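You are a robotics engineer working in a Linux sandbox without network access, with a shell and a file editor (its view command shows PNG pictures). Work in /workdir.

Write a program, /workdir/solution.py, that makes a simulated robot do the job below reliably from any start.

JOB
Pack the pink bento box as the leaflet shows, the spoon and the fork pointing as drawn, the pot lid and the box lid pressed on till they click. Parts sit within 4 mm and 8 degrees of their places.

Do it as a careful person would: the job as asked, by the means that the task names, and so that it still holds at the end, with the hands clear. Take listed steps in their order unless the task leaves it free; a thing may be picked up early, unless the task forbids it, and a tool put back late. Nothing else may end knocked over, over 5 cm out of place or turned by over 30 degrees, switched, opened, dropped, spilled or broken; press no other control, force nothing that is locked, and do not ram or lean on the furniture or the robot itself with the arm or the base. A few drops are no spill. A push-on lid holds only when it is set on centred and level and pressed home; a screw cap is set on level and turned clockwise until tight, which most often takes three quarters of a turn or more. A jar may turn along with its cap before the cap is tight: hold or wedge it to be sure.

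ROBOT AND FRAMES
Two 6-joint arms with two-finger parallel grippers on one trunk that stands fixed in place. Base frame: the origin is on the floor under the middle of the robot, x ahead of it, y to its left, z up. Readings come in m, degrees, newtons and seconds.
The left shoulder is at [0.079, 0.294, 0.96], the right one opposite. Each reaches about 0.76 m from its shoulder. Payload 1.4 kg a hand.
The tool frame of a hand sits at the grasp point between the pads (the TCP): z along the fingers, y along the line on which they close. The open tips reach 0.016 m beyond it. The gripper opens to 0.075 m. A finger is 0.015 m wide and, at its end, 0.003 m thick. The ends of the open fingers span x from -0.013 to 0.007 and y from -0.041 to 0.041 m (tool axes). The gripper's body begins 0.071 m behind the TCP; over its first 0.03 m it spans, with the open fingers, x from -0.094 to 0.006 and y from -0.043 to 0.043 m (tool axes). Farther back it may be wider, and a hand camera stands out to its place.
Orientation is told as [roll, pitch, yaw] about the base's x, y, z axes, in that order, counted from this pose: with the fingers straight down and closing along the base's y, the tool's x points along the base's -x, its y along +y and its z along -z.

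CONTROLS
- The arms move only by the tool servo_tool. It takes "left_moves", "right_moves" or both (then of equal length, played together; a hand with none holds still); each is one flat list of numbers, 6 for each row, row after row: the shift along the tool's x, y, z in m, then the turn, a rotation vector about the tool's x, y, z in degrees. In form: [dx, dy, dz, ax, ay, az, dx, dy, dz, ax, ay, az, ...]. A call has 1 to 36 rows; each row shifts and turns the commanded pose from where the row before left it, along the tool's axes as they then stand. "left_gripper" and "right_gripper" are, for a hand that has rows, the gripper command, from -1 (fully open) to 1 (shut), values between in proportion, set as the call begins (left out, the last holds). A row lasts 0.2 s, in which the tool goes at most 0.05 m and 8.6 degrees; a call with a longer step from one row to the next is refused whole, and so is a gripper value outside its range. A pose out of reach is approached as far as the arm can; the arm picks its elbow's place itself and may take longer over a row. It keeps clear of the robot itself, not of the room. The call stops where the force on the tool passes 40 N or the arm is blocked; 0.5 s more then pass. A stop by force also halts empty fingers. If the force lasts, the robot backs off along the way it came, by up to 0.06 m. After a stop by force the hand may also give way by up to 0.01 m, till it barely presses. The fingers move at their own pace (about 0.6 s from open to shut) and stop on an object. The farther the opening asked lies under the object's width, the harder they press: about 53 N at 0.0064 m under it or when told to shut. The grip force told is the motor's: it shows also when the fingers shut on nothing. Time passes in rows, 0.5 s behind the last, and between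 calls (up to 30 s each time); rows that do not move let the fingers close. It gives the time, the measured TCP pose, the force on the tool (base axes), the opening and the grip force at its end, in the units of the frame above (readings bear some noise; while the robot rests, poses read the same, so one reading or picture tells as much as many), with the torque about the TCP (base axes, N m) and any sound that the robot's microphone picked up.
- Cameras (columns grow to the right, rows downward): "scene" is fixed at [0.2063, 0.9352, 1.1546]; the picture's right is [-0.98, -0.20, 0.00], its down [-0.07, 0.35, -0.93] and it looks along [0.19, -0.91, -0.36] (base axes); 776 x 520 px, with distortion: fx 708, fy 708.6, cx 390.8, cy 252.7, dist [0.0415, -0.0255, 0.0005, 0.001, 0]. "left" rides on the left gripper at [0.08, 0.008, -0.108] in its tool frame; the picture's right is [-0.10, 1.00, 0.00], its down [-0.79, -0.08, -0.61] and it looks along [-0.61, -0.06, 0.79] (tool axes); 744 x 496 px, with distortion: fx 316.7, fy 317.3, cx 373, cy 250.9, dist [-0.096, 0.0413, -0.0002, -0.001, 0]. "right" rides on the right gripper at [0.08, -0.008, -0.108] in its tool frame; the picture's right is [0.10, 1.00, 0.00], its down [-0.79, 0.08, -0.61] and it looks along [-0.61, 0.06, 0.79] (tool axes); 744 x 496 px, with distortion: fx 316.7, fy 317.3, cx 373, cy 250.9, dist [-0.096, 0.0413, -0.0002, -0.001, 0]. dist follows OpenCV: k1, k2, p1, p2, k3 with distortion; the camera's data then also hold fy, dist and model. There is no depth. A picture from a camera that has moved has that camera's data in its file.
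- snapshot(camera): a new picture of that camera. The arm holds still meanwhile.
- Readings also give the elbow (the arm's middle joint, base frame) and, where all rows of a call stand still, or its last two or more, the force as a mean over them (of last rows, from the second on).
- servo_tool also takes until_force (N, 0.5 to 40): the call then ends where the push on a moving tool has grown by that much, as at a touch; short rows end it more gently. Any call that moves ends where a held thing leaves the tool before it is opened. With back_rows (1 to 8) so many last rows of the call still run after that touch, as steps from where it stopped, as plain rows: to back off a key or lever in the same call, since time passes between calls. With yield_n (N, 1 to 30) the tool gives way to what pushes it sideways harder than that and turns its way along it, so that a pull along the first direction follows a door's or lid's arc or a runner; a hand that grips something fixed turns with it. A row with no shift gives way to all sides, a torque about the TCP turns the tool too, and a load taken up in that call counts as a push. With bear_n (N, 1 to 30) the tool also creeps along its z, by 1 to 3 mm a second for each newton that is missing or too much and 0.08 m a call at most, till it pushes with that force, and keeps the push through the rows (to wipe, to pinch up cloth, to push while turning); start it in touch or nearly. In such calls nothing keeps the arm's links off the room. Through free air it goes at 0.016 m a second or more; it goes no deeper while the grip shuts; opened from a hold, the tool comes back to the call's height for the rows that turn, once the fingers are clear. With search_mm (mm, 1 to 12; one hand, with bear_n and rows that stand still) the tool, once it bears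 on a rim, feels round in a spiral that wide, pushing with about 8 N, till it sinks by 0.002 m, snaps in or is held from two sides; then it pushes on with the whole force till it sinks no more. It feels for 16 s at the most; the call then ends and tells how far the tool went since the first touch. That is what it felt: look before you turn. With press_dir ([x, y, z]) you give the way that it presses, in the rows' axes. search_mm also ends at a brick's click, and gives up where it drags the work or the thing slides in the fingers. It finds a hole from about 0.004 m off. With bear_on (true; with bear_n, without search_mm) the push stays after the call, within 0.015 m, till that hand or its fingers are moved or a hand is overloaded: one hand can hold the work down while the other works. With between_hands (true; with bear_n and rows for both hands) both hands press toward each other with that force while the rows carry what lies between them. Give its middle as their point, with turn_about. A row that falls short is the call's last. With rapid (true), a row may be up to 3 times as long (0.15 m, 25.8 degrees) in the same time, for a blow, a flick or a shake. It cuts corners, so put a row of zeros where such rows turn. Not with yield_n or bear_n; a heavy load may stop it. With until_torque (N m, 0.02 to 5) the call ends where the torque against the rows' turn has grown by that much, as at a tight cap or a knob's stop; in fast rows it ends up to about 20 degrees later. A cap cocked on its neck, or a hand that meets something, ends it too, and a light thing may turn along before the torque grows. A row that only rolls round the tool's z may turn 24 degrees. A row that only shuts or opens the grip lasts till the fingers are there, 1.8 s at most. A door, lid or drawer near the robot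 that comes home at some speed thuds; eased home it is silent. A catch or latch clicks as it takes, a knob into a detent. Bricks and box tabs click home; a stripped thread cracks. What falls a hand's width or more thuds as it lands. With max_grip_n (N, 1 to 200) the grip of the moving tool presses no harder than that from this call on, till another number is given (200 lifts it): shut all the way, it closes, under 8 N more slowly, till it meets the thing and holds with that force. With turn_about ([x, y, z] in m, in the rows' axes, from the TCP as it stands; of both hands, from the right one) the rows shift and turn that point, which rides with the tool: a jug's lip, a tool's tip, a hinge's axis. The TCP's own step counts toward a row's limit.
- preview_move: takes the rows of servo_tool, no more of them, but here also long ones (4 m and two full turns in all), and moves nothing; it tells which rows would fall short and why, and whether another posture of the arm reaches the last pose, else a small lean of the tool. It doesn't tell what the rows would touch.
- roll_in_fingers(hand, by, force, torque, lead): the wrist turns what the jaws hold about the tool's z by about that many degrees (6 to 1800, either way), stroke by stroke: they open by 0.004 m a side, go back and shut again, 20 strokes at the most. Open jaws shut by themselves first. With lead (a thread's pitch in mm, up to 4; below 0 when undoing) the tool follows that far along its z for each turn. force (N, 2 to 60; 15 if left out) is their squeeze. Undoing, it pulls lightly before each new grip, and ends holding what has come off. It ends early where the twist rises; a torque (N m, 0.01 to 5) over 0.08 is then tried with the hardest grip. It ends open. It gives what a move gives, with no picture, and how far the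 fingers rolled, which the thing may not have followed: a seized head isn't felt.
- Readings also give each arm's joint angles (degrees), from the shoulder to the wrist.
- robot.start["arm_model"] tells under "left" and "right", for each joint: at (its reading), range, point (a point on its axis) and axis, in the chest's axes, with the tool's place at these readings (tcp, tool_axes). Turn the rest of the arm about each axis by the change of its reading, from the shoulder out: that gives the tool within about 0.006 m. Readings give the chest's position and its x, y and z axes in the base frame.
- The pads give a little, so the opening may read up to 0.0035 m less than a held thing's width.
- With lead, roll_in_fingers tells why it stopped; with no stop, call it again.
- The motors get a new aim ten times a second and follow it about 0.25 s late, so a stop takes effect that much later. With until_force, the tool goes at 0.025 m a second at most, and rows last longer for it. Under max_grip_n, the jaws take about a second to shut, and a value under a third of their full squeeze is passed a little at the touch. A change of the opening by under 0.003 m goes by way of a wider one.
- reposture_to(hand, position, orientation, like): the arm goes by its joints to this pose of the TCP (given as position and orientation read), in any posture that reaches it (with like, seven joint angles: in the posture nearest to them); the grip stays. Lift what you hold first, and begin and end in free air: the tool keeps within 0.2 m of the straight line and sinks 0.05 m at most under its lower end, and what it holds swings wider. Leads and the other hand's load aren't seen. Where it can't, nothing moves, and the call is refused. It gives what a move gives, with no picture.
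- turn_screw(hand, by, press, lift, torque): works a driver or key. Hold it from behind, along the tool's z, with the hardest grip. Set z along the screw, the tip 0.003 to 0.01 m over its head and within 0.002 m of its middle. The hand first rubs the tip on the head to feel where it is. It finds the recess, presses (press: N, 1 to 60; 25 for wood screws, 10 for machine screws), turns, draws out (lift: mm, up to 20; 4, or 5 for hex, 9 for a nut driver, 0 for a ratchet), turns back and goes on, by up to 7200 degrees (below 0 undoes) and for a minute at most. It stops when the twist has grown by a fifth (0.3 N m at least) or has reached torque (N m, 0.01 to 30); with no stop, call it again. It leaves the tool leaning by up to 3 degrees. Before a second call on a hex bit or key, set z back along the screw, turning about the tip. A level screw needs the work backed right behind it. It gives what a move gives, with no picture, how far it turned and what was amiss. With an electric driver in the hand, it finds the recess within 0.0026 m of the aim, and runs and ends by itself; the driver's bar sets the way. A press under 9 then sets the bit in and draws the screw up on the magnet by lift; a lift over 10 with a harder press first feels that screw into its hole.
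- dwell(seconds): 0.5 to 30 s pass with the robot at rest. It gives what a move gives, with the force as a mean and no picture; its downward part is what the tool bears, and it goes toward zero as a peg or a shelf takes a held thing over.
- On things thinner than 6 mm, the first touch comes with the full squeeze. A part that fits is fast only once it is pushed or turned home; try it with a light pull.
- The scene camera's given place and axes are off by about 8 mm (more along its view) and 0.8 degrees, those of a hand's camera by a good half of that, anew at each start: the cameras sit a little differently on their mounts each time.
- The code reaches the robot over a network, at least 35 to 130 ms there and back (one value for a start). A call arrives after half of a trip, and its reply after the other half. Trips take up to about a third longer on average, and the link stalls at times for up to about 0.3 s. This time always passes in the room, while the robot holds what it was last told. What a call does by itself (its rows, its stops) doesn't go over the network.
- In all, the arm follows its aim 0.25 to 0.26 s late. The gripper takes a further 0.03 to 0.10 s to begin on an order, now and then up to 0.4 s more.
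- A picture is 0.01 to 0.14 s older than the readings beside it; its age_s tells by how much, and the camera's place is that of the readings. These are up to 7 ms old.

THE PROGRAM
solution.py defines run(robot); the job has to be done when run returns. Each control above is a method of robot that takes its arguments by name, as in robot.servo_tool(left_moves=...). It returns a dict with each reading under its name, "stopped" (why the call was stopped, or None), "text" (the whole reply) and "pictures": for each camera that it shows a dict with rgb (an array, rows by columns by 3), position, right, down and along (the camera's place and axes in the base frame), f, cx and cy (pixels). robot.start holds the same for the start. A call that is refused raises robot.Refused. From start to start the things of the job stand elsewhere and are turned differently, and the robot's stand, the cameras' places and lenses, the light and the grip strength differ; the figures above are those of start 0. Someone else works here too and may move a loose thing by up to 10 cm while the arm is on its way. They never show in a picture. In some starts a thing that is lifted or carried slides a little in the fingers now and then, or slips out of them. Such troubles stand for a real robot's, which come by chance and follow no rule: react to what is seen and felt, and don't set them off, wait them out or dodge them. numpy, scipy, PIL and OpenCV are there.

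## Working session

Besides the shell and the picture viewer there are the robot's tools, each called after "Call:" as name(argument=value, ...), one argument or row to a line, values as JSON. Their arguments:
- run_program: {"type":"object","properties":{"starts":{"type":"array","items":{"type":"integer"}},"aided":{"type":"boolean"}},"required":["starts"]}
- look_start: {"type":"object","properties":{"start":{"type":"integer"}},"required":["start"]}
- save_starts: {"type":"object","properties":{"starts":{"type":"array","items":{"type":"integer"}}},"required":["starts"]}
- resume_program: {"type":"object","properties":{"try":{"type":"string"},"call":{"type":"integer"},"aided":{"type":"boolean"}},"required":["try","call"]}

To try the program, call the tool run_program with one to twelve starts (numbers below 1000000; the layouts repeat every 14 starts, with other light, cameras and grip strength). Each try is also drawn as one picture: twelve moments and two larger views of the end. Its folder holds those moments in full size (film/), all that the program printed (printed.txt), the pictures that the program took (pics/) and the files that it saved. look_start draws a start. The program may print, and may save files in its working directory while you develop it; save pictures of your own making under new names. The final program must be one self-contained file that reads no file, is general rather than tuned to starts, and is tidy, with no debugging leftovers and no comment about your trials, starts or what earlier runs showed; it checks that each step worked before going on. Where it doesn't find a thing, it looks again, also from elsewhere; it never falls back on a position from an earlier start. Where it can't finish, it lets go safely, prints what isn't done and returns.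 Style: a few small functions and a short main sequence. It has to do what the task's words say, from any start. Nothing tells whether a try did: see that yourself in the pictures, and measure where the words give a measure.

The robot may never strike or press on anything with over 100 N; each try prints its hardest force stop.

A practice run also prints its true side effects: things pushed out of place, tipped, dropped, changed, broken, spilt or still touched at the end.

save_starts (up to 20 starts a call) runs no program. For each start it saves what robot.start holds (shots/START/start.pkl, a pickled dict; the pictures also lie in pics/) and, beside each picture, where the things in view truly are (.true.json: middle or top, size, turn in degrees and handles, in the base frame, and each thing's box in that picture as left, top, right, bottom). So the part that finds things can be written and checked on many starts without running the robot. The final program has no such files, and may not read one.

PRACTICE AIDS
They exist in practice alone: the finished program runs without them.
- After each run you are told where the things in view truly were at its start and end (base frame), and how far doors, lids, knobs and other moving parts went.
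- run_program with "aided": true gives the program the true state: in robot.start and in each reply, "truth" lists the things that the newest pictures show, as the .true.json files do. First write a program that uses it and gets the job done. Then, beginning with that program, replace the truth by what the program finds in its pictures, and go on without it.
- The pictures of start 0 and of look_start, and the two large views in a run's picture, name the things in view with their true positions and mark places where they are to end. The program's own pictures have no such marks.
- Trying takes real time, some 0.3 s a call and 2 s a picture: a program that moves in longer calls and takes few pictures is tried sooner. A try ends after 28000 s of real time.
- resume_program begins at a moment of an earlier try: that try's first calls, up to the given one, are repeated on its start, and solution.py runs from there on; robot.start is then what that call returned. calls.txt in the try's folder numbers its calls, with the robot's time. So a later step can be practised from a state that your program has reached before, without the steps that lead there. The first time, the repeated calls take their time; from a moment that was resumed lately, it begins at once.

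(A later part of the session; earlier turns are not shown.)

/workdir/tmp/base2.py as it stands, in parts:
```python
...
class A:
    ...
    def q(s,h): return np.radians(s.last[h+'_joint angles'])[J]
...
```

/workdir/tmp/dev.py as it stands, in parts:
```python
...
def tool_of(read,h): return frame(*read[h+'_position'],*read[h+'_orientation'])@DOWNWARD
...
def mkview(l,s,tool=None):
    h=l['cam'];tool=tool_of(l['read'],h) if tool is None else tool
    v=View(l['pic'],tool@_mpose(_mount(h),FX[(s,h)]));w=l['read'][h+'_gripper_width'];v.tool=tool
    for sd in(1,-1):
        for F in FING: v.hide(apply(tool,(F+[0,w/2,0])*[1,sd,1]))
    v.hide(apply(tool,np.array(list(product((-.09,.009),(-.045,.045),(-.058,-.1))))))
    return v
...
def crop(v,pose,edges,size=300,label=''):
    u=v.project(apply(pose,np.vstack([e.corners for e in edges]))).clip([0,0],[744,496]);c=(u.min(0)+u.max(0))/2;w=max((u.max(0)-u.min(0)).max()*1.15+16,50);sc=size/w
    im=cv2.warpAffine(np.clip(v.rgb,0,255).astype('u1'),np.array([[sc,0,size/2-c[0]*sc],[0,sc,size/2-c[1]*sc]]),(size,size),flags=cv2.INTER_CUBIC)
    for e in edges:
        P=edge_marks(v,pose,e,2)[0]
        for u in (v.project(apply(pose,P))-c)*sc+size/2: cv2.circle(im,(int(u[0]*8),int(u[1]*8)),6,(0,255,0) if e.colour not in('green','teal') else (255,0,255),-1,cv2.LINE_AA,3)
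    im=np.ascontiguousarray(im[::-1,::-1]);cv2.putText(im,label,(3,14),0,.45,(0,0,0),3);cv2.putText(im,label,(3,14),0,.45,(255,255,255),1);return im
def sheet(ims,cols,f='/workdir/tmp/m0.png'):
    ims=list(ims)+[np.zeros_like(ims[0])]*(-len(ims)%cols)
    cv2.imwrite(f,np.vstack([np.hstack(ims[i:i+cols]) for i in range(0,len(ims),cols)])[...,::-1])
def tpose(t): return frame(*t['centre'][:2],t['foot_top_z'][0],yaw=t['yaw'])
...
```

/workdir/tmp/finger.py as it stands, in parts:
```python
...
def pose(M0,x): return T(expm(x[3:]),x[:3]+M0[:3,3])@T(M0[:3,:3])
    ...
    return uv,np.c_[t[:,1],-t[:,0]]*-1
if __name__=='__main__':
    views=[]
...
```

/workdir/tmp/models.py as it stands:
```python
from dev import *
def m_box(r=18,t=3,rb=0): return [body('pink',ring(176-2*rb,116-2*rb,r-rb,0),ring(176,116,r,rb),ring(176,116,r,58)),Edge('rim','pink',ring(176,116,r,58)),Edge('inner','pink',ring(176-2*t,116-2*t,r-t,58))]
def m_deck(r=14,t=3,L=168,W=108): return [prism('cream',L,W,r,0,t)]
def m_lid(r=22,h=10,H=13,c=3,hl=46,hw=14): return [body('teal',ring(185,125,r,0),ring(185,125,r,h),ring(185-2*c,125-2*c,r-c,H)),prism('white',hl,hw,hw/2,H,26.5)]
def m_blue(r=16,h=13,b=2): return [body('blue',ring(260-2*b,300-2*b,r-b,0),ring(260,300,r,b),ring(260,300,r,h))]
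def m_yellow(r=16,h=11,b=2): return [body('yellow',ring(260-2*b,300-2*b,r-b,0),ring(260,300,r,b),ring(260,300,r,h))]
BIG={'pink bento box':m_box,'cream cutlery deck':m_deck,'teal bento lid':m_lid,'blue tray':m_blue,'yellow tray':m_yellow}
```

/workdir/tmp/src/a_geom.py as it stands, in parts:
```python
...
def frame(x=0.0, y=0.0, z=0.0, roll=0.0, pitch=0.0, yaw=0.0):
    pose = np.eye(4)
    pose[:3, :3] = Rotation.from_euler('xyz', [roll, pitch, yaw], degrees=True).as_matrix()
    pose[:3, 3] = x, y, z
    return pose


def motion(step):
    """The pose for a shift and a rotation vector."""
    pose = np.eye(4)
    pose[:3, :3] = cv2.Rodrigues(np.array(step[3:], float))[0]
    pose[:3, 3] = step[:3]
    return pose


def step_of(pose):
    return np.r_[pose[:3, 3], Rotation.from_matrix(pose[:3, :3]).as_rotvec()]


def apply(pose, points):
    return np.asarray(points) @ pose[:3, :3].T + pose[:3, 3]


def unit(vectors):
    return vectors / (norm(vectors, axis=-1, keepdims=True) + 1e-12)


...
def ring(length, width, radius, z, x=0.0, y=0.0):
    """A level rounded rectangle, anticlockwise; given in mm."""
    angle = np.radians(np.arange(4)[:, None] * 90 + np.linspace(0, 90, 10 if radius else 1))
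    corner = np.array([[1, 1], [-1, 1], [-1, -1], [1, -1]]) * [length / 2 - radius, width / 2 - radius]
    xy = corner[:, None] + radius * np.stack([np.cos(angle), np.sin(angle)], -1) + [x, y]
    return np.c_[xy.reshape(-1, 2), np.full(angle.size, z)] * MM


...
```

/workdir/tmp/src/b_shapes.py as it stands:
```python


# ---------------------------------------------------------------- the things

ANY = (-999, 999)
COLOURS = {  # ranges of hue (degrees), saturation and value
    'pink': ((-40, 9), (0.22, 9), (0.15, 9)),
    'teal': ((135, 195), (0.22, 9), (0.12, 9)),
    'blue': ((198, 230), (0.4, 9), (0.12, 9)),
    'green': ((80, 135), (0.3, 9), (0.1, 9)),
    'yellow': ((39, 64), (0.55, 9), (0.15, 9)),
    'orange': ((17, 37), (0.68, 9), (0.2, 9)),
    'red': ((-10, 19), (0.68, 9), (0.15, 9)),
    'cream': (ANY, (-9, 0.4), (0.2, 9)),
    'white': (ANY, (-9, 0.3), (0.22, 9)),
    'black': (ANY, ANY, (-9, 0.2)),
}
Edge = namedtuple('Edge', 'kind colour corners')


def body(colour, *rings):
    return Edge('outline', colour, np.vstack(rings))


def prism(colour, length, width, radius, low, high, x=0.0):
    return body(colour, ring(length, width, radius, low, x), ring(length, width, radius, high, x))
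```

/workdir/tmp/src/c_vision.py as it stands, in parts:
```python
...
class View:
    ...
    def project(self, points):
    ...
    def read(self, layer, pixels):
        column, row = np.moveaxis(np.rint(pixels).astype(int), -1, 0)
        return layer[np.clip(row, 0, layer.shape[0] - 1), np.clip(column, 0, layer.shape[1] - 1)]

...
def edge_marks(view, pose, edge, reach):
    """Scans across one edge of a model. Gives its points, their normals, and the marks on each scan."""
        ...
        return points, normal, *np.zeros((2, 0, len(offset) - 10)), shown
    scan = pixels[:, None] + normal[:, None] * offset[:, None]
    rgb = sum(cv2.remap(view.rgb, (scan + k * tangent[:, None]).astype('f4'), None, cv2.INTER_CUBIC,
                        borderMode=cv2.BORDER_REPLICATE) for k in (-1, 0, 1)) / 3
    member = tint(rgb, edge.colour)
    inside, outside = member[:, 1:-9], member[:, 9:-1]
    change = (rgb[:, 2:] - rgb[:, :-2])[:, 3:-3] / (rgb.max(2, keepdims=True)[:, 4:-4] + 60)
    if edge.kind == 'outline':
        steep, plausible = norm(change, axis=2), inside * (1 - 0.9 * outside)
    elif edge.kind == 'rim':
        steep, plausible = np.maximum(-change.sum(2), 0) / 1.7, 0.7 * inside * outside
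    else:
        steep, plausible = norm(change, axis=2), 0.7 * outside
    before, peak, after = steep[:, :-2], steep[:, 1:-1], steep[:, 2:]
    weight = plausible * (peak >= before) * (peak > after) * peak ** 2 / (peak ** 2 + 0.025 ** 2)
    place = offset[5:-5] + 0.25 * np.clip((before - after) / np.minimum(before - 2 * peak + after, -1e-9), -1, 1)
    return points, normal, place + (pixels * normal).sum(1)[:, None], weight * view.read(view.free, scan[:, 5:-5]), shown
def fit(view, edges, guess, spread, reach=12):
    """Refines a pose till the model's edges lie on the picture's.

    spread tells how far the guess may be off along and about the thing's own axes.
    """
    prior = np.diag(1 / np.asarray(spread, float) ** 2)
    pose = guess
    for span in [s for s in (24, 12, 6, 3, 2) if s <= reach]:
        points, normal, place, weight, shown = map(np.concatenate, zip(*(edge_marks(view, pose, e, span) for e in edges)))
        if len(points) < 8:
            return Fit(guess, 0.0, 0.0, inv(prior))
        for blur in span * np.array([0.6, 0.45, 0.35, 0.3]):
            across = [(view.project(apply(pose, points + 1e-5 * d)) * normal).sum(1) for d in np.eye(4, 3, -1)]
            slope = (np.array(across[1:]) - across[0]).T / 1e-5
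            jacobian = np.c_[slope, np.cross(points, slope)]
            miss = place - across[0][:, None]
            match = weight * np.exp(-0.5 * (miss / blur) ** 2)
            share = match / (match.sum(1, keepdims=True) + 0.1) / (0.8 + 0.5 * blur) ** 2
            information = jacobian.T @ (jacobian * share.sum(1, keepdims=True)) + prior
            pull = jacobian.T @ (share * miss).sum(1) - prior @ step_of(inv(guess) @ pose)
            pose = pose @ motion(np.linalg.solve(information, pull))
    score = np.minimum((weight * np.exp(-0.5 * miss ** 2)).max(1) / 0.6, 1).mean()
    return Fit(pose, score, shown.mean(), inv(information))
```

```bash
cd /workdir/tmp; cat >> dev.py <<'E'
def hsv(c): return cv2.cvtColor(np.array(c,'f4').reshape(1,-1,3)/255,cv2.COLOR_RGB2HSV)[0]
WOOD=np.array([1,.797,.58]);_WB={}
def wb(L,s,h):
    if (s,h) not in _WB:
        l=[l for l in L if l['cam']==h and l['tag']!='start'][0];v=mkview(l,s)
        g=np.array([(x,y,TABLE) for x in np.arange(.33,.7,.004) for y in np.arange(-.35,.55,.004)]);u=v.project(g);c=v.read(v.rgb,u[v.read(v.free,u)>0]);H=hsv(c)
        c=c[(H[:,0]>16)&(H[:,0]<42)&(H[:,1]>.2)&(H[:,1]<.65)&(H[:,2]>.3)];m=np.median(c/c[:,:1],0);k=WOOD/m;_WB[s,h]=(k/k.max()).astype('f4')
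    return _WB[s,h]
_LOG={}
def load(s,run='010'):
    if (s,run) not in _LOG: _LOG[s,run]=pickle.load(open(f'/workdir/runs/{run}_start{s}/log.pkl','rb'))
    return _LOG[s,run]
def getview(s,i,run='010',tool=None):
    L=load(s,run);v=mkview(L[i],s,tool);v.rgb*=wb(L,s,L[i]['cam']);return v
E
cat > t.py <<'E'
from models import *
ims=[]
for s in range(14,20):
  for h in('left','right'):
    Hs=np.zeros((100,300))
    for i,l in enumerate(load(s)):
        if l['cam']!=h or l['tag'] in('start','survey'):continue
        v=getview(s,i);H=hsv(v.rgb[:230:2,::2][v.free[:230:2,::2]>0]);H=H[H[:,2]>.12]
        Hs+=np.histogram2d(H[:,1],(H[:,0]+60)%360,[100,300],[[0,1],[0,300]])[0]
    ims.append(Hs)
im=np.log1p(sum(ims)/12)**1.0;im=(255*im/im.max()).astype('u1');im=cv2.applyColorMap(cv2.resize(im[::-1],None,fx=5,fy=6,interpolation=cv2.INTER_NEAREST),cv2.COLORMAP_INFERNO)
for h in range(-60,240,10): cv2.line(im,((h+60)*5,0),((h+60)*5,600),(90,90,90));cv2.putText(im,str(h),((h+60)*5,12),0,.4,(255,255,255))
for k in range(10): cv2.line(im,(0,600-k*60),(1500,600-k*60),(90,90,90));cv2.putText(im,str(k/10),(0,598-k*60),0,.4,(255,255,255))
cv2.imwrite('m0.png',im)
E
python3 t.py
```

```text
(no output)
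```

View /workdir/tmp/m0.png

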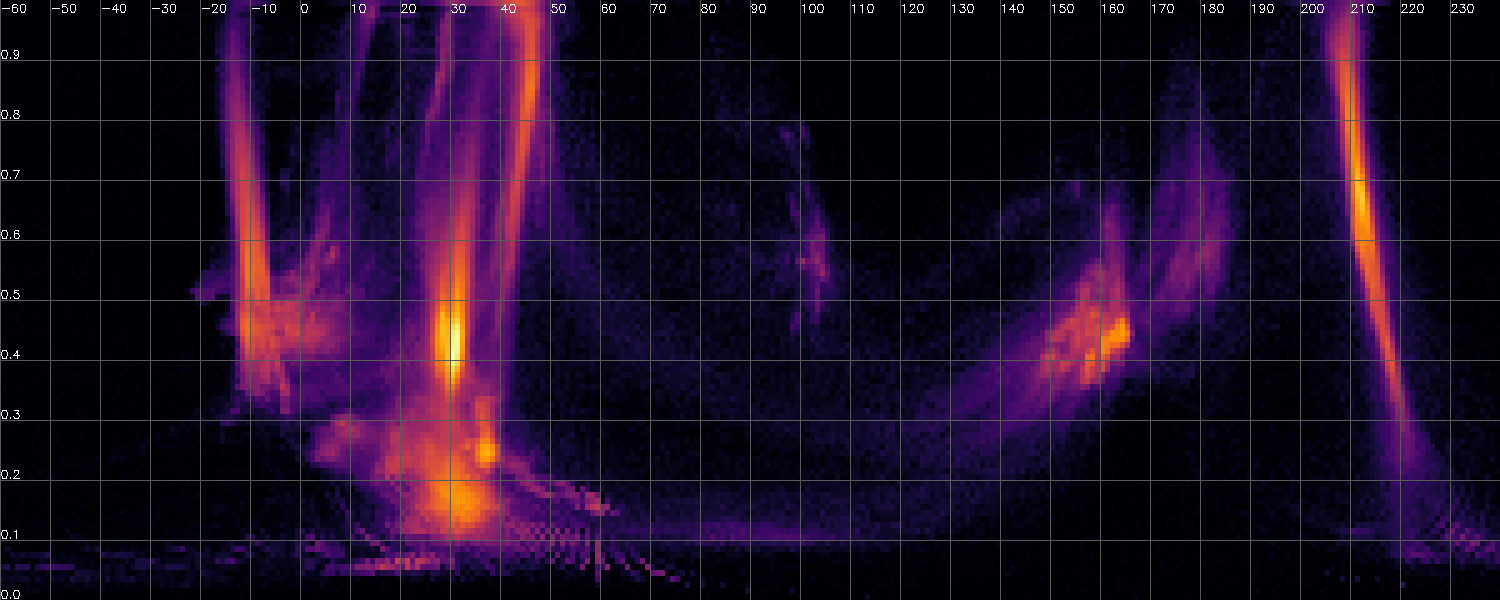

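```bash
cd /workdir/tmp; python3 - <<'E'
import re
p='src/b_shapes.py';s=open(p).read()
s=s.replace("((-40, 9), (0.22, 9)","((-40, 15), (0.3, 9)").replace("((135, 195), (0.22","((122, 195), (0.22").replace("((80, 135), (0.3","((80, 122), (0.3").replace("((39, 64), (0.55, 9)","((37.5, 64), (0.5, 9)").replace("((198, 230), (0.4, 9)","((198, 230), (0.3, 9)").replace("((17, 37), (0.68, 9)","((17, 35), (0.68, 9)")
open(p,'w').write(s)
p='src/c_vision.py';s=open(p).read()
s=s.replace("""        points, normal, place, weight, shown = map(np.concatenate, zip(*(edge_marks(view, pose, e, span) for e in edges)))
""","""        marks = [edge_marks(view, pose, e, span) for e in edges if span < 12 or e.kind == 'outline']
        points, normal, place, weight, shown = map(np.concatenate, zip(*marks))
""").replace("for span in [s for s in (24, 12, 6, 3, 2) if s <= reach]:","for span in [s for s in (48, 24, 24, 12, 12, 6, 3, 2) if s <= reach]:").replace("inside * (1 - 0.9 * outside)","inside * (1 - 0.97 * outside)")
open(p,'w').write(s)
E
cat > t.py <<'E'
from models import *
ims=[];t0=time.time();R=[]
for s in range(14,20):
    for i,l in enumerate(load(s)):
        if l['tag'] not in BIG and l['tag']!='survey':continue
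        v=getview(s,i)
        for t in l['truth']:
            if t['name'] =='pink bento box' and (l['tag']=='survey' or l['tag']==t['name']):
                E=BIG[t['name']]();f=fit(v,E,tpose(t),[.03]*3+[.06]*3,48)
                if f.seen>.5: R.append((f.score,crop(v,f.pose,E,260,f'{s}.{i} {f.score:.2f} {f.seen:.2f}')))
R.sort(key=lambda r:r[0]);print(np.array([r[0] for r in R]));sheet([r[1] for r in R[:21]],7)
E
python3 t.py
```

```text
[0.46 0.61 0.68 0.68 0.68 0.72 0.72 0.72 0.73 0.73 0.74 0.75 0.76 0.76 0.76 0.76 0.78 0.79 0.79 0.8  0.8  0.8  0.8  0.8  0.81 0.81 0.81 0.81 0.82 0.82 0.82 0.82 0.84 0.84 0.84
 0.84 0.85 0.85 0.85 0.85 0.85 0.85 0.85 0.87 0.87 0.87 0.87 0.87 0.88 0.88 0.88 0.89 0.89 0.89 0.89 0.89 0.89 0.9  0.9  0.9  0.91 0.91 0.91 0.91 0.91 0.91 0.91 0.92 0.92 0.92
 0.92 0.93 0.94 0.94 0.94 0.95 0.95 0.95 0.95 0.96 0.96 0.97 0.97 0.98 0.98 0.99]
```

View /workdir/tmp/m0.png

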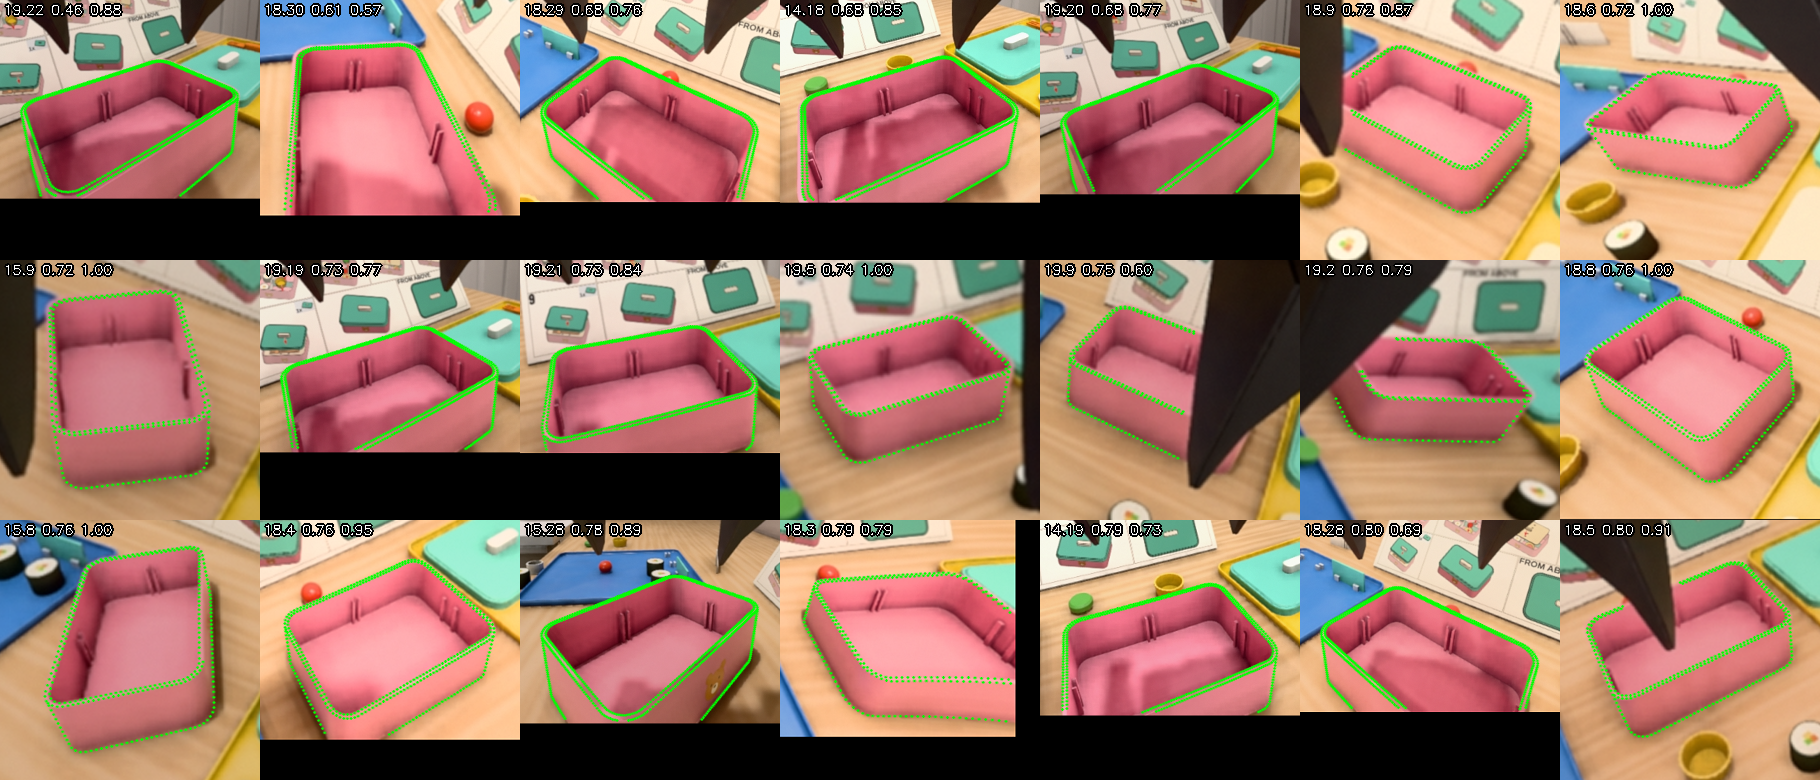

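```bash
cd /workdir/tmp; cat > models.py <<'E'
from dev import *
def m_box(r=18,t=3,rb=0.,H=58,dL=0.,dW=0.,tap=0.): return [body('pink',ring(176+dL-2*rb-2*tap,116+dW-2*rb-2*tap,r-rb-tap,0),ring(176+dL-2*tap,116+dW-2*tap,r-tap,rb),ring(176+dL,116+dW,r,H)),Edge('rim','pink',ring(176+dL,116+dW,r,H)),Edge('inner','pink',ring(176+dL-2*t,116+dW-2*t,r-t,H))]
def m_deck(r=14,t=3,W=108): return [prism('cream',168,W,r,0,t)]
def m_lid(r=22,h=10,H=13,c=3,hl=46,hw=14,W=125,ht=26.5,hc=1.): return [body('teal',ring(185,W,r,0),ring(185,W,r,h),ring(185-2*c,W-2*c,r-c,H)),body('white',ring(hl,hw,hw/2,H),ring(hl,hw,hw/2,ht-hc),ring(hl-2*hc,hw-2*hc,hw/2-hc,ht))]
def m_blue(r=16,h=13,b=2,W=260): return [body('blue',ring(W-2*b,300-2*b,r-b,0),ring(W,300,r,b),ring(W,300,r,h))]
def m_yellow(r=16,h=11,b=2,W=260): return [body('yellow',ring(W-2*b,300-2*b,r-b,0),ring(W,300,r,b),ring(W,300,r,h))]
BIG={'pink bento box':m_box,'cream cutlery deck':m_deck,'teal bento lid':m_lid,'blue tray':m_blue,'yellow tray':m_yellow}
import inspect
def tune(model,cases,spread,steps=(1,.5,.25),keys=None):
    P={k:float(p.default) for k,p in inspect.signature(model).parameters.items()}
    def ev(P):
        E=model(**P);F=[fit(v,E,M,spread,3) for v,M in cases];return np.mean([f.score for f in F]),F
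    best,F=ev(P);print(model.__name__,len(cases),'start',round(best,3))
    for st in steps:
        for k in keys or P:
            for d in(st,-st):
                moved=False
                while True:
                    Q=dict(P);Q[k]+=d;sc,G=ev(Q)
                    if sc>best+2e-4: best,P,F,moved=sc,Q,G,True;cases[:]=[(v,f.pose) for (v,_),f in zip(cases,F)]
                    else: break
                if moved: break
    print(round(best,3),P);return P
E
cat > t.py <<'E'
from models import *
for nm in sys.argv[1:]:
    nm=[k for k in BIG if nm in k][0];C=[]
    for s in range(14,20):
        for i,l in enumerate(load(s)):
            if l['tag']=='start' or ('box' in nm and l['tag']!=nm) or ('tray' in nm and l['tag']!='survey'):continue
            for t in l['truth']:
                if t['name']==nm:
                    v=getview(s,i)
                    if 'tray' not in nm and norm(v.pose[:3,3]-t['centre'])>.3: continue
                    f=fit(v,BIG[nm](),tpose(t),[.03]*3+[.06]*3,48)
                    if f.seen>.65 and f.score>.6: C.append((v,f.pose))
    C=C[::max(1,len(C)//18)]
    tune(BIG[nm],C,[.01]*3+[.03]*3)
E
(python3 t.py box deck blue& python3 t.py lid yellow; wait)
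```

```text
m_lid 14 start 0.789
0.933 {'r': 17.5, 'h': 9.0, 'H': 12.0, 'c': 3.5, 'hl': 53.5, 'hw': 16.5, 'W': 128.0, 'ht': 26.75, 'hc': 1.0}
m_yellow 14 start 0.853
0.858 {'r': 17.0, 'h': 11.0, 'b': 1.0, 'W': 260.0}
m_box 24 start 0.852
0.876 {'r': 18.0, 't': 3.5, 'rb': 2.0, 'H': 58.25, 'dL': 0.5, 'dW': 0.0, 'tap': 0.0}
m_deck 14 start 0.998
1.0 {'r': 14.0, 't': 2.0, 'W': 108.5}
m_blue 5 start 0.896
0.903 {'r': 16.5, 'h': 10.0, 'b': 3.0, 'W': 260.0}
```

```bash
cd /workdir/tmp; sed -i "s/((122, 195), (0.22/((85, 195), (0.2/" src/b_shapes.py; cat > t2.py <<'E'
from models import *
nm='teal bento lid';C=[]
for s in range(14,20):
    for i,l in enumerate(load(s)):
        for t in l['truth']:
            if t['name']==nm and l['tag']!='start':
                v=getview(s,i)
                if norm(v.pose[:3,3]-t['centre'])>.3: continue
                f=fit(v,m_lid(hl=52,hw=16,r=20),tpose(t),[.03]*3+[.06]*3,48)
                if f.seen>.65 and f.score>.6: C.append((v,f.pose))
P=tune(lambda r=20,h=10,H=13,c=3,hl=52,hw=16,W=125,ht=26.5,hc=1.:m_lid(r,h,H,c,hl,hw,W,ht,hc),C,[.01]*3+[.03]*3)
E=m_lid(**P);C.sort(key=lambda c:norm(c[0].pose[:3,3]-c[1][:3,3]))
sheet([crop(v,M,E,600) for v,M in C[:3]],3)
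E
python3 t2.py
```

```text
<lambda> 16 start 0.942
0.965 {'r': 20.0, 'h': 7.0, 'H': 12.5, 'c': 4.0, 'hl': 53.0, 'hw': 16.0, 'W': 126.0, 'ht': 27.0, 'hc': 1.5}
```

View /workdir/tmp/m0.png

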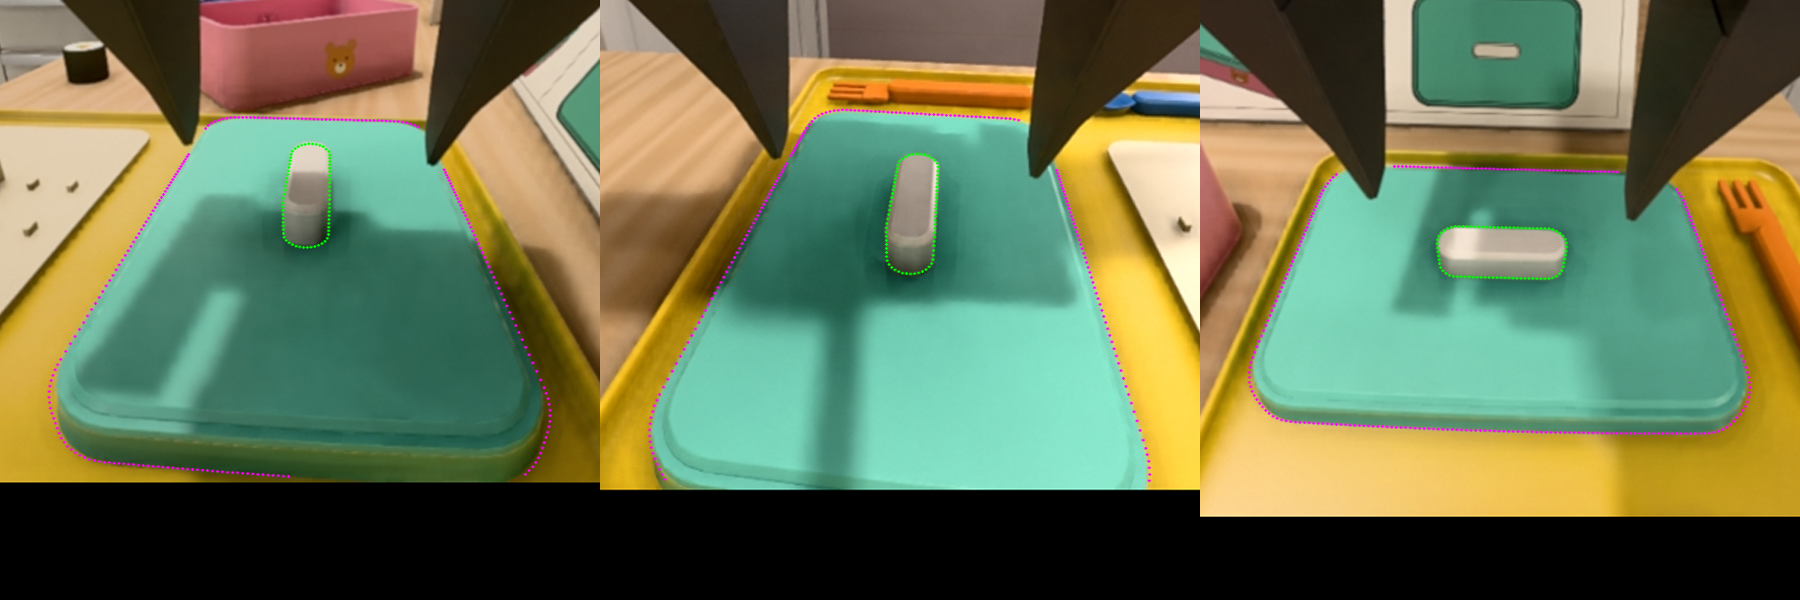

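```bash
cd /workdir/tmp; cat > src/b2_arm.py <<'E'


# ---------------------------------------------------------------- the arms' build

SHOULDER_HEIGHT, SHOULDER_AHEAD, UPPER_ARM, FOREARM, WRIST_LINK, HAND = 0.96, 0.02, 0.264, 0.2523, 0.0742, 0.1665
Posture = namedtuple('Posture', 'slack points axes')


def posture(base, tool):
    """The joints' points and axes for a tool pose, and the degrees left to the nearest limit."""
    wrist = tool[:3, 3] - HAND * tool[:3, 2]
    out = unit((wrist - base) * [1, 1, 0])
    side = np.array([-out[1], out[0], 0])
    swing = tool[:3, 2] @ side
    link = unit(tool[:3, 2] - swing * side)
    shoulder, knuckle = base + SHOULDER_AHEAD * out, wrist - WRIST_LINK * link
    span = knuckle - shoulder
    cosine = (span @ span - UPPER_ARM ** 2 - FOREARM ** 2) / (2 * UPPER_ARM * FOREARM)
    bend = np.arccos(np.clip(cosine, -1, 1))
    rise = np.arctan2(span[2], span @ out) + np.arctan2(FOREARM * np.sin(bend), UPPER_ARM + FOREARM * np.cos(bend))
    elbow = shoulder + UPPER_ARM * (np.cos(rise) * out + np.sin(rise) * UP)
    hinge = np.cross(link, side)
    angles = np.degrees([rise, bend, rise - bend - np.arctan2(link[2], link @ out), np.arcsin(swing),
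                         np.arctan2(hinge @ tool[:3, 1], -hinge @ tool[:3, 0])])
    return angles, np.array([base, shoulder, elbow, knuckle, wrist, wrist]), np.array([UP, side, side, side, hinge, tool[:3, 2]])
E
sed -i 's#\[a-c\]_\*#[a-c]*_*#' dev.py
cat > t.py <<'E'
from models import *
D=[]
for l in load(14)+load(15):
    h=l['cam'];a,P,A=posture(np.array([.06,.3 if h=='left' else -.3,.96]),tool_of(l['read'],h));q=np.array(l['read'][h+'_joint angles'])
    D.append(np.r_[a,q[[1,3,4,5,6]],(P[2]-l['read'][h+'_elbow'])*1e3])
D=np.array(D);print(D[::8]);print((D[:,0]+D[:,5]).mean(),(D[:,0]+D[:,5]).std(),(D[:,1]-D[:,6]).mean(),(D[:,1]-D[:,6]).std(),(D[:,2]-D[:,7]).mean(),(D[:,2]-D[:,7]).std())
E
python3 t.py
```

```text
[[ 95.53  89.63  95.82   0.49 -27.58   3.1   95.    81.8   90.5   23.5  -34.92  16.04   0.67]
 [ 86.09  75.95  74.53   0.4   -0.42  14.    73.6   66.8   89.6   -0.4  -39.59 -13.53   6.08]
 [ 54.72  81.36  32.96   0.02  -0.03  41.5   79.3   28.8   90.1    0.1  -20.35   8.58  16.42]
 [ 30.84  39.98  86.55 -22.91 100.22  56.1   55.5   72.1  113.3   95.2    6.21  20.69 -12.67]
 [ 97.83  86.04 101.42  -0.45  -7.83   1.6   90.9   87.1   89.5    6.5  -38.71   3.68  -3.26]
 [ 86.37  76.28  74.68  -0.03  -0.56  13.7   74.    66.8   90.1   -0.5  -44.4  -14.15   5.57]
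 [ 96.64 145.15  23.31 -12.96  34.82  -2.8  150.4   12.9   79.2  -28.4  -17.14  -0.85  -0.87]
 [ 75.45 124.89  19.06   0.23  -0.85  18.8  127.4   12.3   89.8   -0.7  -18.34  -1.25   6.83]]
97.14596899253928 3.621450832968091 -0.5835208673980536 6.289135438537844 8.228061185026991 4.409984775104464
```

```bash
cd /workdir/tmp; cat > t.py <<'E'
from models import *
np.set_printoptions(precision=4)
for s in (0,1,2,13,14,15,16,28):
    st=pickle.load(open(f'../shots/{s}/start.pkl','rb'));m=st['arm_model']['left'];P=np.array(m['point'])
    print(s,st['chest position'],np.array(st['chest axes'])[0],P[0],np.array(st['arm_model']['right']['point'][0]),norm(P[3]-P[1]),norm(P[4]-P[3]),norm(P[5]-P[4]),np.array(m['tcp'])+st['chest position']-st['left_position'])
l=load(14)[0];print(l['read'])
E
python3 t.py | cut -c1-900
```

```text
0 [-0.0001, -0.0, 0.9599] [1. 0. 0.] [ 0.06    0.3    -0.0409] [ 0.06   -0.3    -0.0409] 0.2639643915379497 0.2522622841409314 0.08398458191834976 [-0.0003  0.     -0.0002]
1 [0.0002, 0.0002, 0.9599] [1.     0.0004 0.    ] [ 0.06    0.3    -0.0409] [ 0.06   -0.3    -0.0409] 0.26396920274910857 0.2522173070984622 0.08391954480334124 [ 0.0003  0.     -0.0002]
2 [-0.0002, -0.0001, 0.9601] [1.     0.0004 0.    ] [ 0.06    0.3    -0.0409] [ 0.06   -0.3    -0.0409] 0.2640294301777739 0.25225768571046553 0.08383573223870597 [ 0.     -0.0002  0.0001]
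13 [0.0, 0.0, 0.9601] [1.     0.0004 0.    ] [ 0.06    0.3    -0.0409] [ 0.06   -0.3    -0.0409] 0.26399681816264375 0.25217870647618135 0.0838924311246253 [ 0.      0.     -0.0001]
14 [-0.0002, 0.0002, 0.9599] [1.     0.0004 0.    ] [ 0.06    0.3    -0.0409] [ 0.06   -0.3    -0.0409] 0.2639918369950101 0.25229908838519416 0.08390023837868398 [-0.0002  0.0001 -0.0001]
15 [0.0, 0.0001, 0.96] [1. 0. 0.] [ 0.06    0.3    -0.0409] [ 0.06   -0.3    -0.0409] 0.2640052650990128 0.25229597697941997 0.08387943728948118 [ 0.0001  0.0001 -0.0001]
16 [-0.0, 0.0, 0.96] [1. 0. 0.] [ 0.06    0.3    -0.0409] [ 0.06   -0.3    -0.0409] 0.2640527598795362 0.2522396875989185 0.08388837821772453 [ 0.0001 -0.0001  0.    ]
28 [0.0, 0.0, 0.96] [1. 0. 0.] [ 0.06    0.3    -0.0409] [ 0.06   -0.3    -0.0409] 0.26399839014660675 0.252233899387057 0.0837903932440945 [0.0001 0.0001 0.0002]
{'stopped': None, 'time': 0.0, 'left_position': [0.2782, 0.1867, 1.008], 'left_orientation': [0.4, -0.3, -0.2], 'left_contact_force': [-0.1, 0.2, -0.7], 'left_ft_torque': [-0.01, -0.03, -0.02], 'left_gripper_width': 0.075, 'left_gripper_force': 0.0, 'left_joint angles': [23.7, 3.1, 0.0, 95.0, 81.8, 90.5, 23.5], 'left_elbow': [0.0901, 0.2865, 1.2221], 'right_position': [0.3184, -0.105, 0.9746], 'right_orientation': [-0.2, -0.6, 0.3], 'right_contact_force': [0.0, 0.6, -0.5], 'right_ft_torque': [-0.02, 0.01, -0.04], 'right_gripper_width': 0.0748, 'right_gripper_force': 0.0, 'right_joint angles': [33.1, 18.9, 0.0, 83.6, 77.1, 90.5, 32.8], 'right_elbow': [0.1499, -0.2445, 1.2087], 'chest position': [-0.0002, 0.0002, 0.9599], 'chest axes': [[1.0, 0.0004, 0.0], [-0.0004, 1.0, 0.0], [0.0, 0.0, 1.0]], 'arm_model': {'left': {'at': [23.68, 3.13, 0.0, 94.98, 81.81, 90.46, 23.51], 'range': [[-148.0, 
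```

```bash
cd /workdir/tmp; cat > t.py <<'E'
from models import *
np.set_printoptions(precision=4)
for s in range(14,20):
    st=pickle.load(open(f'../shots/{s}/start.pkl','rb'));l=load(s)[0]['read']
    print(s,st['left_position'],l['left_position'],st['left_joint angles'],l['left_joint angles'],l['arm_model']['left']['tcp'])
print(l['arm_model']['left'])
E
python3 t.py | cut -c1-1200
```

```text
14 [0.2782, 0.1867, 1.008] [0.2782, 0.1867, 1.008] [23.7, 3.1, 0.0, 95.0, 81.8, 90.5, 23.5] [23.7, 3.1, 0.0, 95.0, 81.8, 90.5, 23.5] [0.2782, 0.1866, 0.048]
15 [0.2902, 0.267, 1.0324] [0.2902, 0.267, 1.0324] [6.6, 1.6, 0.0, 90.9, 87.1, 89.5, 6.5] [6.6, 1.6, 0.0, 90.9, 87.1, 89.5, 6.5] [0.2903, 0.267, 0.0723]
16 [0.2707, 0.4532, 0.973] [0.2707, 0.4532, 0.973] [-30.7, 5.6, 0.0, 100.4, 74.1, 90.5, -30.6] [-30.7, 5.6, 0.0, 100.4, 74.1, 90.5, -30.6] [0.2708, 0.4531, 0.013]
17 [0.3651, 0.2012, 0.9749] [0.3651, 0.2012, 0.9749] [16.1, 20.4, 0.0, 81.6, 78.3, 90.5, 15.8] [16.1, 20.4, 0.0, 81.6, 78.3, 90.5, 15.8] [0.365, 0.2012, 0.0148]
18 [0.3096, 0.3192, 0.9984] [0.3096, 0.3192, 0.9984] [-3.5, 5.0, 0.0, 95.3, 79.8, 90.5, -3.5] [-3.5, 5.0, 0.0, 95.3, 79.8, 90.5, -3.5] [0.3097, 0.3193, 0.0383]
19 [0.2835, 0.4332, 0.9723] [0.2835, 0.4332, 0.9723] [-26.1, 5.6, 0.0, 100.5, 73.7, 90.7, -25.9] [-26.1, 5.6, 0.0, 100.5, 73.7, 90.7, -25.9] [0.2834, 0.4331, 0.0124]
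{'at': [-26.09, 5.59, 0.0, 100.47, 73.7, 90.71, -25.89], 'range': [[-148.0, 173.0], [-88.0, 118.0], [0.0, 0.0], [2.0, 175.0], [-88.0, 88.0], [2.0, 178.0], [-118.0, 118.0]], 'point': [[0.06, 0.3, -0.0409], [0.078, 0.3088, 0.0], [0.078, 0.3088, 0.0], [0.1011, 0.3201, 0.2627], [0.3274, 0.4309, 0.2526], [0.3632, 0.4484, 0.1788], [0.3276, 0.4315, 0.1433]], 'axis': [[0.0, 0.0, -1.0], [-0.4398, 0.8981, 0.0], [0.0, 0.0, 0.0], [-0.4398, 0.8981, 0.0], [-0.4398, 0.8981, 0.0], [0.8981, 0.4398, 0.0043], [0.0016, -0.013, 0.9999]], 'slides': [False, False, False, False, False, False, False], 'tcp': [0.2834, 0.4331, 0.0124], 'tool_axes': [[-1.0, -0.0036, 0.0015], [-0.0036, 0.9999, 0.013], [-0.0016, 0.013, -0.9999]]}
```

```bash
cd /workdir/tmp; python3 - <<'E'
p='src/b2_arm.py';s=open(p).read()
s=s.replace("SHOULDER_HEIGHT, SHOULDER_AHEAD, UPPER_ARM, FOREARM, WRIST_LINK, HAND = 0.96, 0.02, 0.264, 0.2523, 0.0742, 0.1665","SHOULDER_AHEAD, UPPER_ARM, FOREARM, WRIST_LINK = 0.02, 0.264, 0.2523, 0.0742\nWRIST_IN_TOOL = np.array([-0.044, 0.0, -0.1665])").replace("wrist = tool[:3, 3] - HAND * tool[:3, 2]","wrist = apply(tool, WRIST_IN_TOOL)")
open(p,'w').write(s)
E
cat > t.py <<'E'
from models import *
D=[]
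for l in load(14)+load(15):
    h=l['cam'];a,P,A=posture(np.array([.06,.3 if h=='left' else -.3,.96]),tool_of(l['read'],h));q=np.array(l['read'][h+'_joint angles'])
    D.append(np.r_[a,q[[1,3,4,5,6]],(P[2]-l['read'][h+'_elbow'])*1e3])
D=np.array(D);print(D[::8])
for x in(D[:,0]+D[:,5],D[:,1]-D[:,6],D[:,2]-D[:,7],D[:,3]+D[:,8],D[:,4]-D[:,9],D[:,4]+D[:,9]):print(x.mean(),x.std())
E
python3 t.py
```

```text
[[ 86.92  81.17  95.64   0.49 -23.48   3.1   95.    81.8   90.5   23.5    1.2   -0.23   1.52]
 [ 76.    59.75  80.66   0.38  -0.37  14.    73.6   66.8   89.6   -0.4    4.16   0.12  -1.14]
 [ 48.61  65.52  42.69   0.02  -0.03  41.5   79.3   28.8   90.1    0.1    0.5    1.31  -1.05]
 [ 34.02  41.92  85.77 -23.29  95.09  56.1   55.5   72.1  113.3   95.2    0.8   -0.12  -0.31]
 [ 88.42  77.13 100.94  -0.46  -6.58   1.6   90.9   87.1   89.5    6.5    4.19  -1.63  -0.9 ]
 [ 76.31  60.2   80.71  -0.06  -0.5   13.7   74.    66.8   90.1   -0.5   -0.72  -0.54  -1.4 ]
 [ 92.91 136.61  26.8  -10.83  28.46  -2.8  150.4   12.9   79.2  -28.4   -0.09   0.59   0.56]
 [ 71.24 113.6   26.14   0.19  -0.74  18.8  127.4   12.3   89.8   -0.7    0.2   -0.3    1.28]]
90.05202114299234 0.0547859456807863
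-13.779009153496226 0.09783359146552714
13.833606273093022 0.07082866369732581
91.66809609739872 14.456523616128223
-4.529554529032183 43.48381163179189
-1.445179529032182 51.14091262611693
```

```bash
cd /workdir/tmp; sed -i 's/def m_box(r=18,t=3,rb=0.,/def m_box(r=18,t=3,rb=1.5,/; s/def m_lid(r=22,h=10,H=13,c=3,hl=46,hw=14,W=125,ht=26.5,hc=1.)/def m_lid(r=22,h=8,H=12.5,c=3.5,hl=53,hw=16,W=125,ht=27,hc=1.5)/' models.py; cat > obs.py <<'E'
from models import *
O=[]
for s in range(14,20):
    for i,l in enumerate(load(s)):
        v=getview(s,i)
        for t in l['truth']:
            if t['name'] in BIG:
                f=fit(v,BIG[t['name']](),tpose(t),[.03]*3+[.06]*3,48)
                if f.seen>.45 and f.score>.7: O.append(dict(s=s,i=i,h=l['cam'],name=t['name'],truth=tpose(t),tool=v.tool,rel=inv(v.tool)@f.pose,cov=f.covariance,score=f.score,seen=f.seen))
pickle.dump(O,open('obs.pkl','wb'));print(len(O))
E
python3 obs.py; cat > cal.py <<'E'
from models import *
from scipy.optimize import least_squares
O=[o for o in pickle.load(open('obs.pkl','rb')) if 'lid' not in o['name']]
BASE={'left':np.array([.06,.3,.96]),'right':np.array([.06,-.3,.96])}
for o in O:
    a,P,A=posture(BASE[o['h']],o['tool']);tcp=o['tool'][:3,3]
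    o['J']=np.vstack([np.cross(A,tcp-P).T,A.T]);o['a']=a
    com=apply(o['tool'],[-.03,0,-.11])
    # gravity torque of unit masses at elbow, knuckle, hand
    tq=lambda c,n:np.array([np.cross(c-P[j],-UP)@A[j] if j<n else 0 for j in range(6)])
    o['g']=np.array([tq(P[2],2),tq(P[3],3),tq(com,6)])
    C=o['cov']*4+np.diag(np.r_[[.0007]*3,[.003]*3]**2);o['W']=np.linalg.cholesky(inv(C)).T
def true_tool(o,x,k):
    dq=x[:6]+k[:6]*(o['g'].T@[.6,.8,1.0]);d=o['J']@dq;M=o['tool'].copy()
    M[:3,:3]=cv2.Rodrigues(d[3:])[0]@M[:3,:3];M[:3,3]+=d[:3]+x[6:9];return M@motion(x[9:15])
def solve(S,sig,ksig):
    arms=[(s,h) for s in S for h in BASE];objs=sorted({(o['s'],o['name']) for o in O if o['s'] in S});OO=[o for o in O if o['s'] in S]
    def res(z):
        k=z[:6];X=z[6:6+15*len(arms)].reshape(-1,15);Y=z[6+15*len(arms):].reshape(-1,4);r=[]
        for o in OO:
            y=Y[objs.index((o['s'],o['name']))];e=step_of(inv(true_tool(o,X[arms.index((o['s'],o['h']))],k)@o['rel'])@o['truth']@frame(*y[:3],yaw=y[3]));o['e']=e;r.append(o['W']@e)
        return np.r_[np.concatenate(r),(X/sig).ravel(),(Y/[.0005,.0005,.0005,.5]).ravel(),k/ksig]
    z=np.zeros(6+15*len(arms)+4*len(objs))
    from scipy.sparse import lil_matrix
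    n=len(res(z));Sp=lil_matrix((n,len(z)));Sp[:,:6]=1
    for j,o in enumerate(OO):
        a=6+15*arms.index((o['s'],o['h']));b=6+15*len(arms)+4*objs.index((o['s'],o['name']));Sp[6*j:6*j+6,a:a+15]=1;Sp[6*j:6*j+6,b:b+4]=1
    for j in range(len(z)-6):Sp[6*len(OO)+j,6+j]=1
    xs=np.r_[np.minimum(ksig*np.ones(6),.01),np.tile(np.minimum(sig,.01),len(arms)),np.tile([.0005,.0005,.0005,.5],len(objs))]
    so=least_squares(res,z,jac_sparsity=Sp,loss='soft_l1',x_scale=xs,max_nfev=25);res(so.x)
    E=np.array([o['e'] for o in OO])*np.r_[[1e3]*3,[57.3]*3]
    print('cost',so.cost,'mad',np.median(abs(E),0)*1.48,'k deg/m',so.x[:6]*57.3)
    return dict(zip(arms,so.x[6:6+15*len(arms)].reshape(-1,15))),so.x[:6]
if __name__=='__main__':
    U=np.r_[[57.3]*6,[1e3]*6,[57.3]*3]
    mode=sys.argv[1]
    sig=dict(a=np.r_[[.05]*6,[1e-5]*9],b=np.r_[[.05]*6,[.01]*6,[.05]*3])[mode]
    X,k=solve(range(14,20),sig,.2)
    for a in X: print(a,X[a]*U)
    pickle.dump((X,k),open(f'cal_{mode}.pkl','wb'))
E
(python3 cal.py a > a.txt & python3 cal.py b > b.txt; wait; cat a.txt b.txt)
```

```text
356
cost 1650.3831780997634 mad [1.77 1.9  1.91 0.68 0.51 0.28] k deg/m [ 0.    1.19 -0.01  2.85 24.23  0.63]
(14, 'left') [-1.01 -1.73  0.65 -0.9   1.98 -0.87 -0.    0.    0.    0.    0.   -0.    0.   -0.   -0.  ]
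(14, 'right') [ 0.04 -0.01 -1.41  2.3  -0.33 -1.88  0.    0.   -0.    0.    0.    0.   -0.    0.   -0.  ]
(15, 'left') [-0.34 -0.55 -0.58  3.04  1.9  -1.49  0.    0.    0.   -0.   -0.   -0.    0.    0.    0.  ]
(15, 'right') [-0.69 -1.18  0.29  2.74  0.56  1.83  0.   -0.   -0.    0.   -0.    0.    0.   -0.    0.  ]
(16, 'left') [ 0.85 -0.67 -0.5   1.1  -1.62 -0.48  0.    0.   -0.    0.    0.   -0.   -0.   -0.   -0.  ]
(16, 'right') [ 0.65 -1.41  0.25 -0.26 -1.27 -0.89  0.   -0.    0.    0.    0.   -0.    0.   -0.   -0.  ]
(17, 'left') [ 0.   -1.29 -0.04 -2.69 -1.35  0.95 -0.    0.   -0.    0.    0.   -0.   -0.   -0.   -0.  ]
(17, 'right') [-0.19 -1.76  0.65 -2.1  -0.18 -0.47 -0.   -0.    0.    0.    0.   -0.   -0.   -0.   -0.  ]
(18, 'left') [-0.54 -1.6   0.58 -2.03  0.94  4.6  -0.   -0.    0.    0.   -0.   -0.    0.   -0.    0.  ]
(18, 'right') [ 0.45 -2.35  1.59 -2.62 -1.08  0.29 -0.    0.    0.    0.    0.   -0.   -0.   -0.   -0.  ]
(19, 'left') [ 0.88 -0.94 -0.45  1.94 -2.14  0.16 -0.    0.    0.    0.    0.   -0.   -0.   -0.   -0.  ]
(19, 'right') [-0.35 -0.04 -1.63  3.66 -0.41  1.84  0.    0.   -0.   -0.   -0.    0.    0.   -0.    0.  ]
cost 1095.4961191569014 mad [1.12 1.4  1.45 0.64 0.42 0.24] k deg/m [-0.    0.62 -0.05  0.6  10.75  0.34]
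(14, 'left') [-0.82 -0.06 -0.35 -0.83  2.15 -0.93 -1.67  0.15  4.58  3.77  0.55 -0.58  0.14 -0.28 -0.07]
(14, 'right') [ 0.26 -0.61  0.2   1.85 -0.33 -1.07  9.18  0.58 -4.82  0.19 -0.46 -5.36 -0.15 -0.14 -0.86]
(15, 'left') [-0.49 -0.29  0.44  2.91  1.97 -0.85 16.18  2.28 -0.87  0.97 -2.24 -4.97  0.14 -0.45 -0.91]
(15, 'right') [-0.07 -0.75  0.34  2.94  0.58  0.64 14.55 -3.24 -3.12  0.83  1.64 -2.98 -0.02 -0.31  1.46]
(16, 'left') [-0.13  0.13 -0.14  0.51 -1.64 -0.67  6.46  6.41  6.19  3.21  1.72  1.4  -0.03 -0.04 -0.29]
(16, 'right') [ 0.42 -0.56  0.07 -0.16 -1.14 -0.65  0.66  1.55 -1.06  0.96  0.2  -2.92  0.11 -0.51 -0.17]
(17, 'left') [  0.2    0.23  -2.1   -1.74  -1.52   0.32 -10.91   5.56  -0.64   3.42  -1.5   -0.03  -0.4   -0.51   0.64]
(17, 'right') [ 0.13 -0.45  0.23 -2.31 -0.23 -0.21 -7.34 -0.56  3.85  1.15  0.02 -0.85 -0.08 -0.12 -0.21]
(18, 'left') [-0.11 -0.28 -0.19 -1.85  1.11  3.44 -7.93 -3.37  3.08  2.26  0.89 -1.74  0.16 -0.35  1.16]
(18, 'right') [ 0.58 -0.36  0.18 -2.21 -1.51  0.04 -7.94  0.26  6.58  2.38 -0.65  0.42 -0.35 -0.47  0.34]
(19, 'left') [ 0.33  0.26  0.69  0.37 -2.15 -0.02  8.66  4.64 13.71  5.19  1.06  1.49 -0.32 -0.42 -0.02]
(19, 'right') [-0.1  -0.45 -0.49  3.8  -0.27  0.75 13.81  0.48 -7.04  0.41  0.89 -5.75  0.17 -0.46  1.26]
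```

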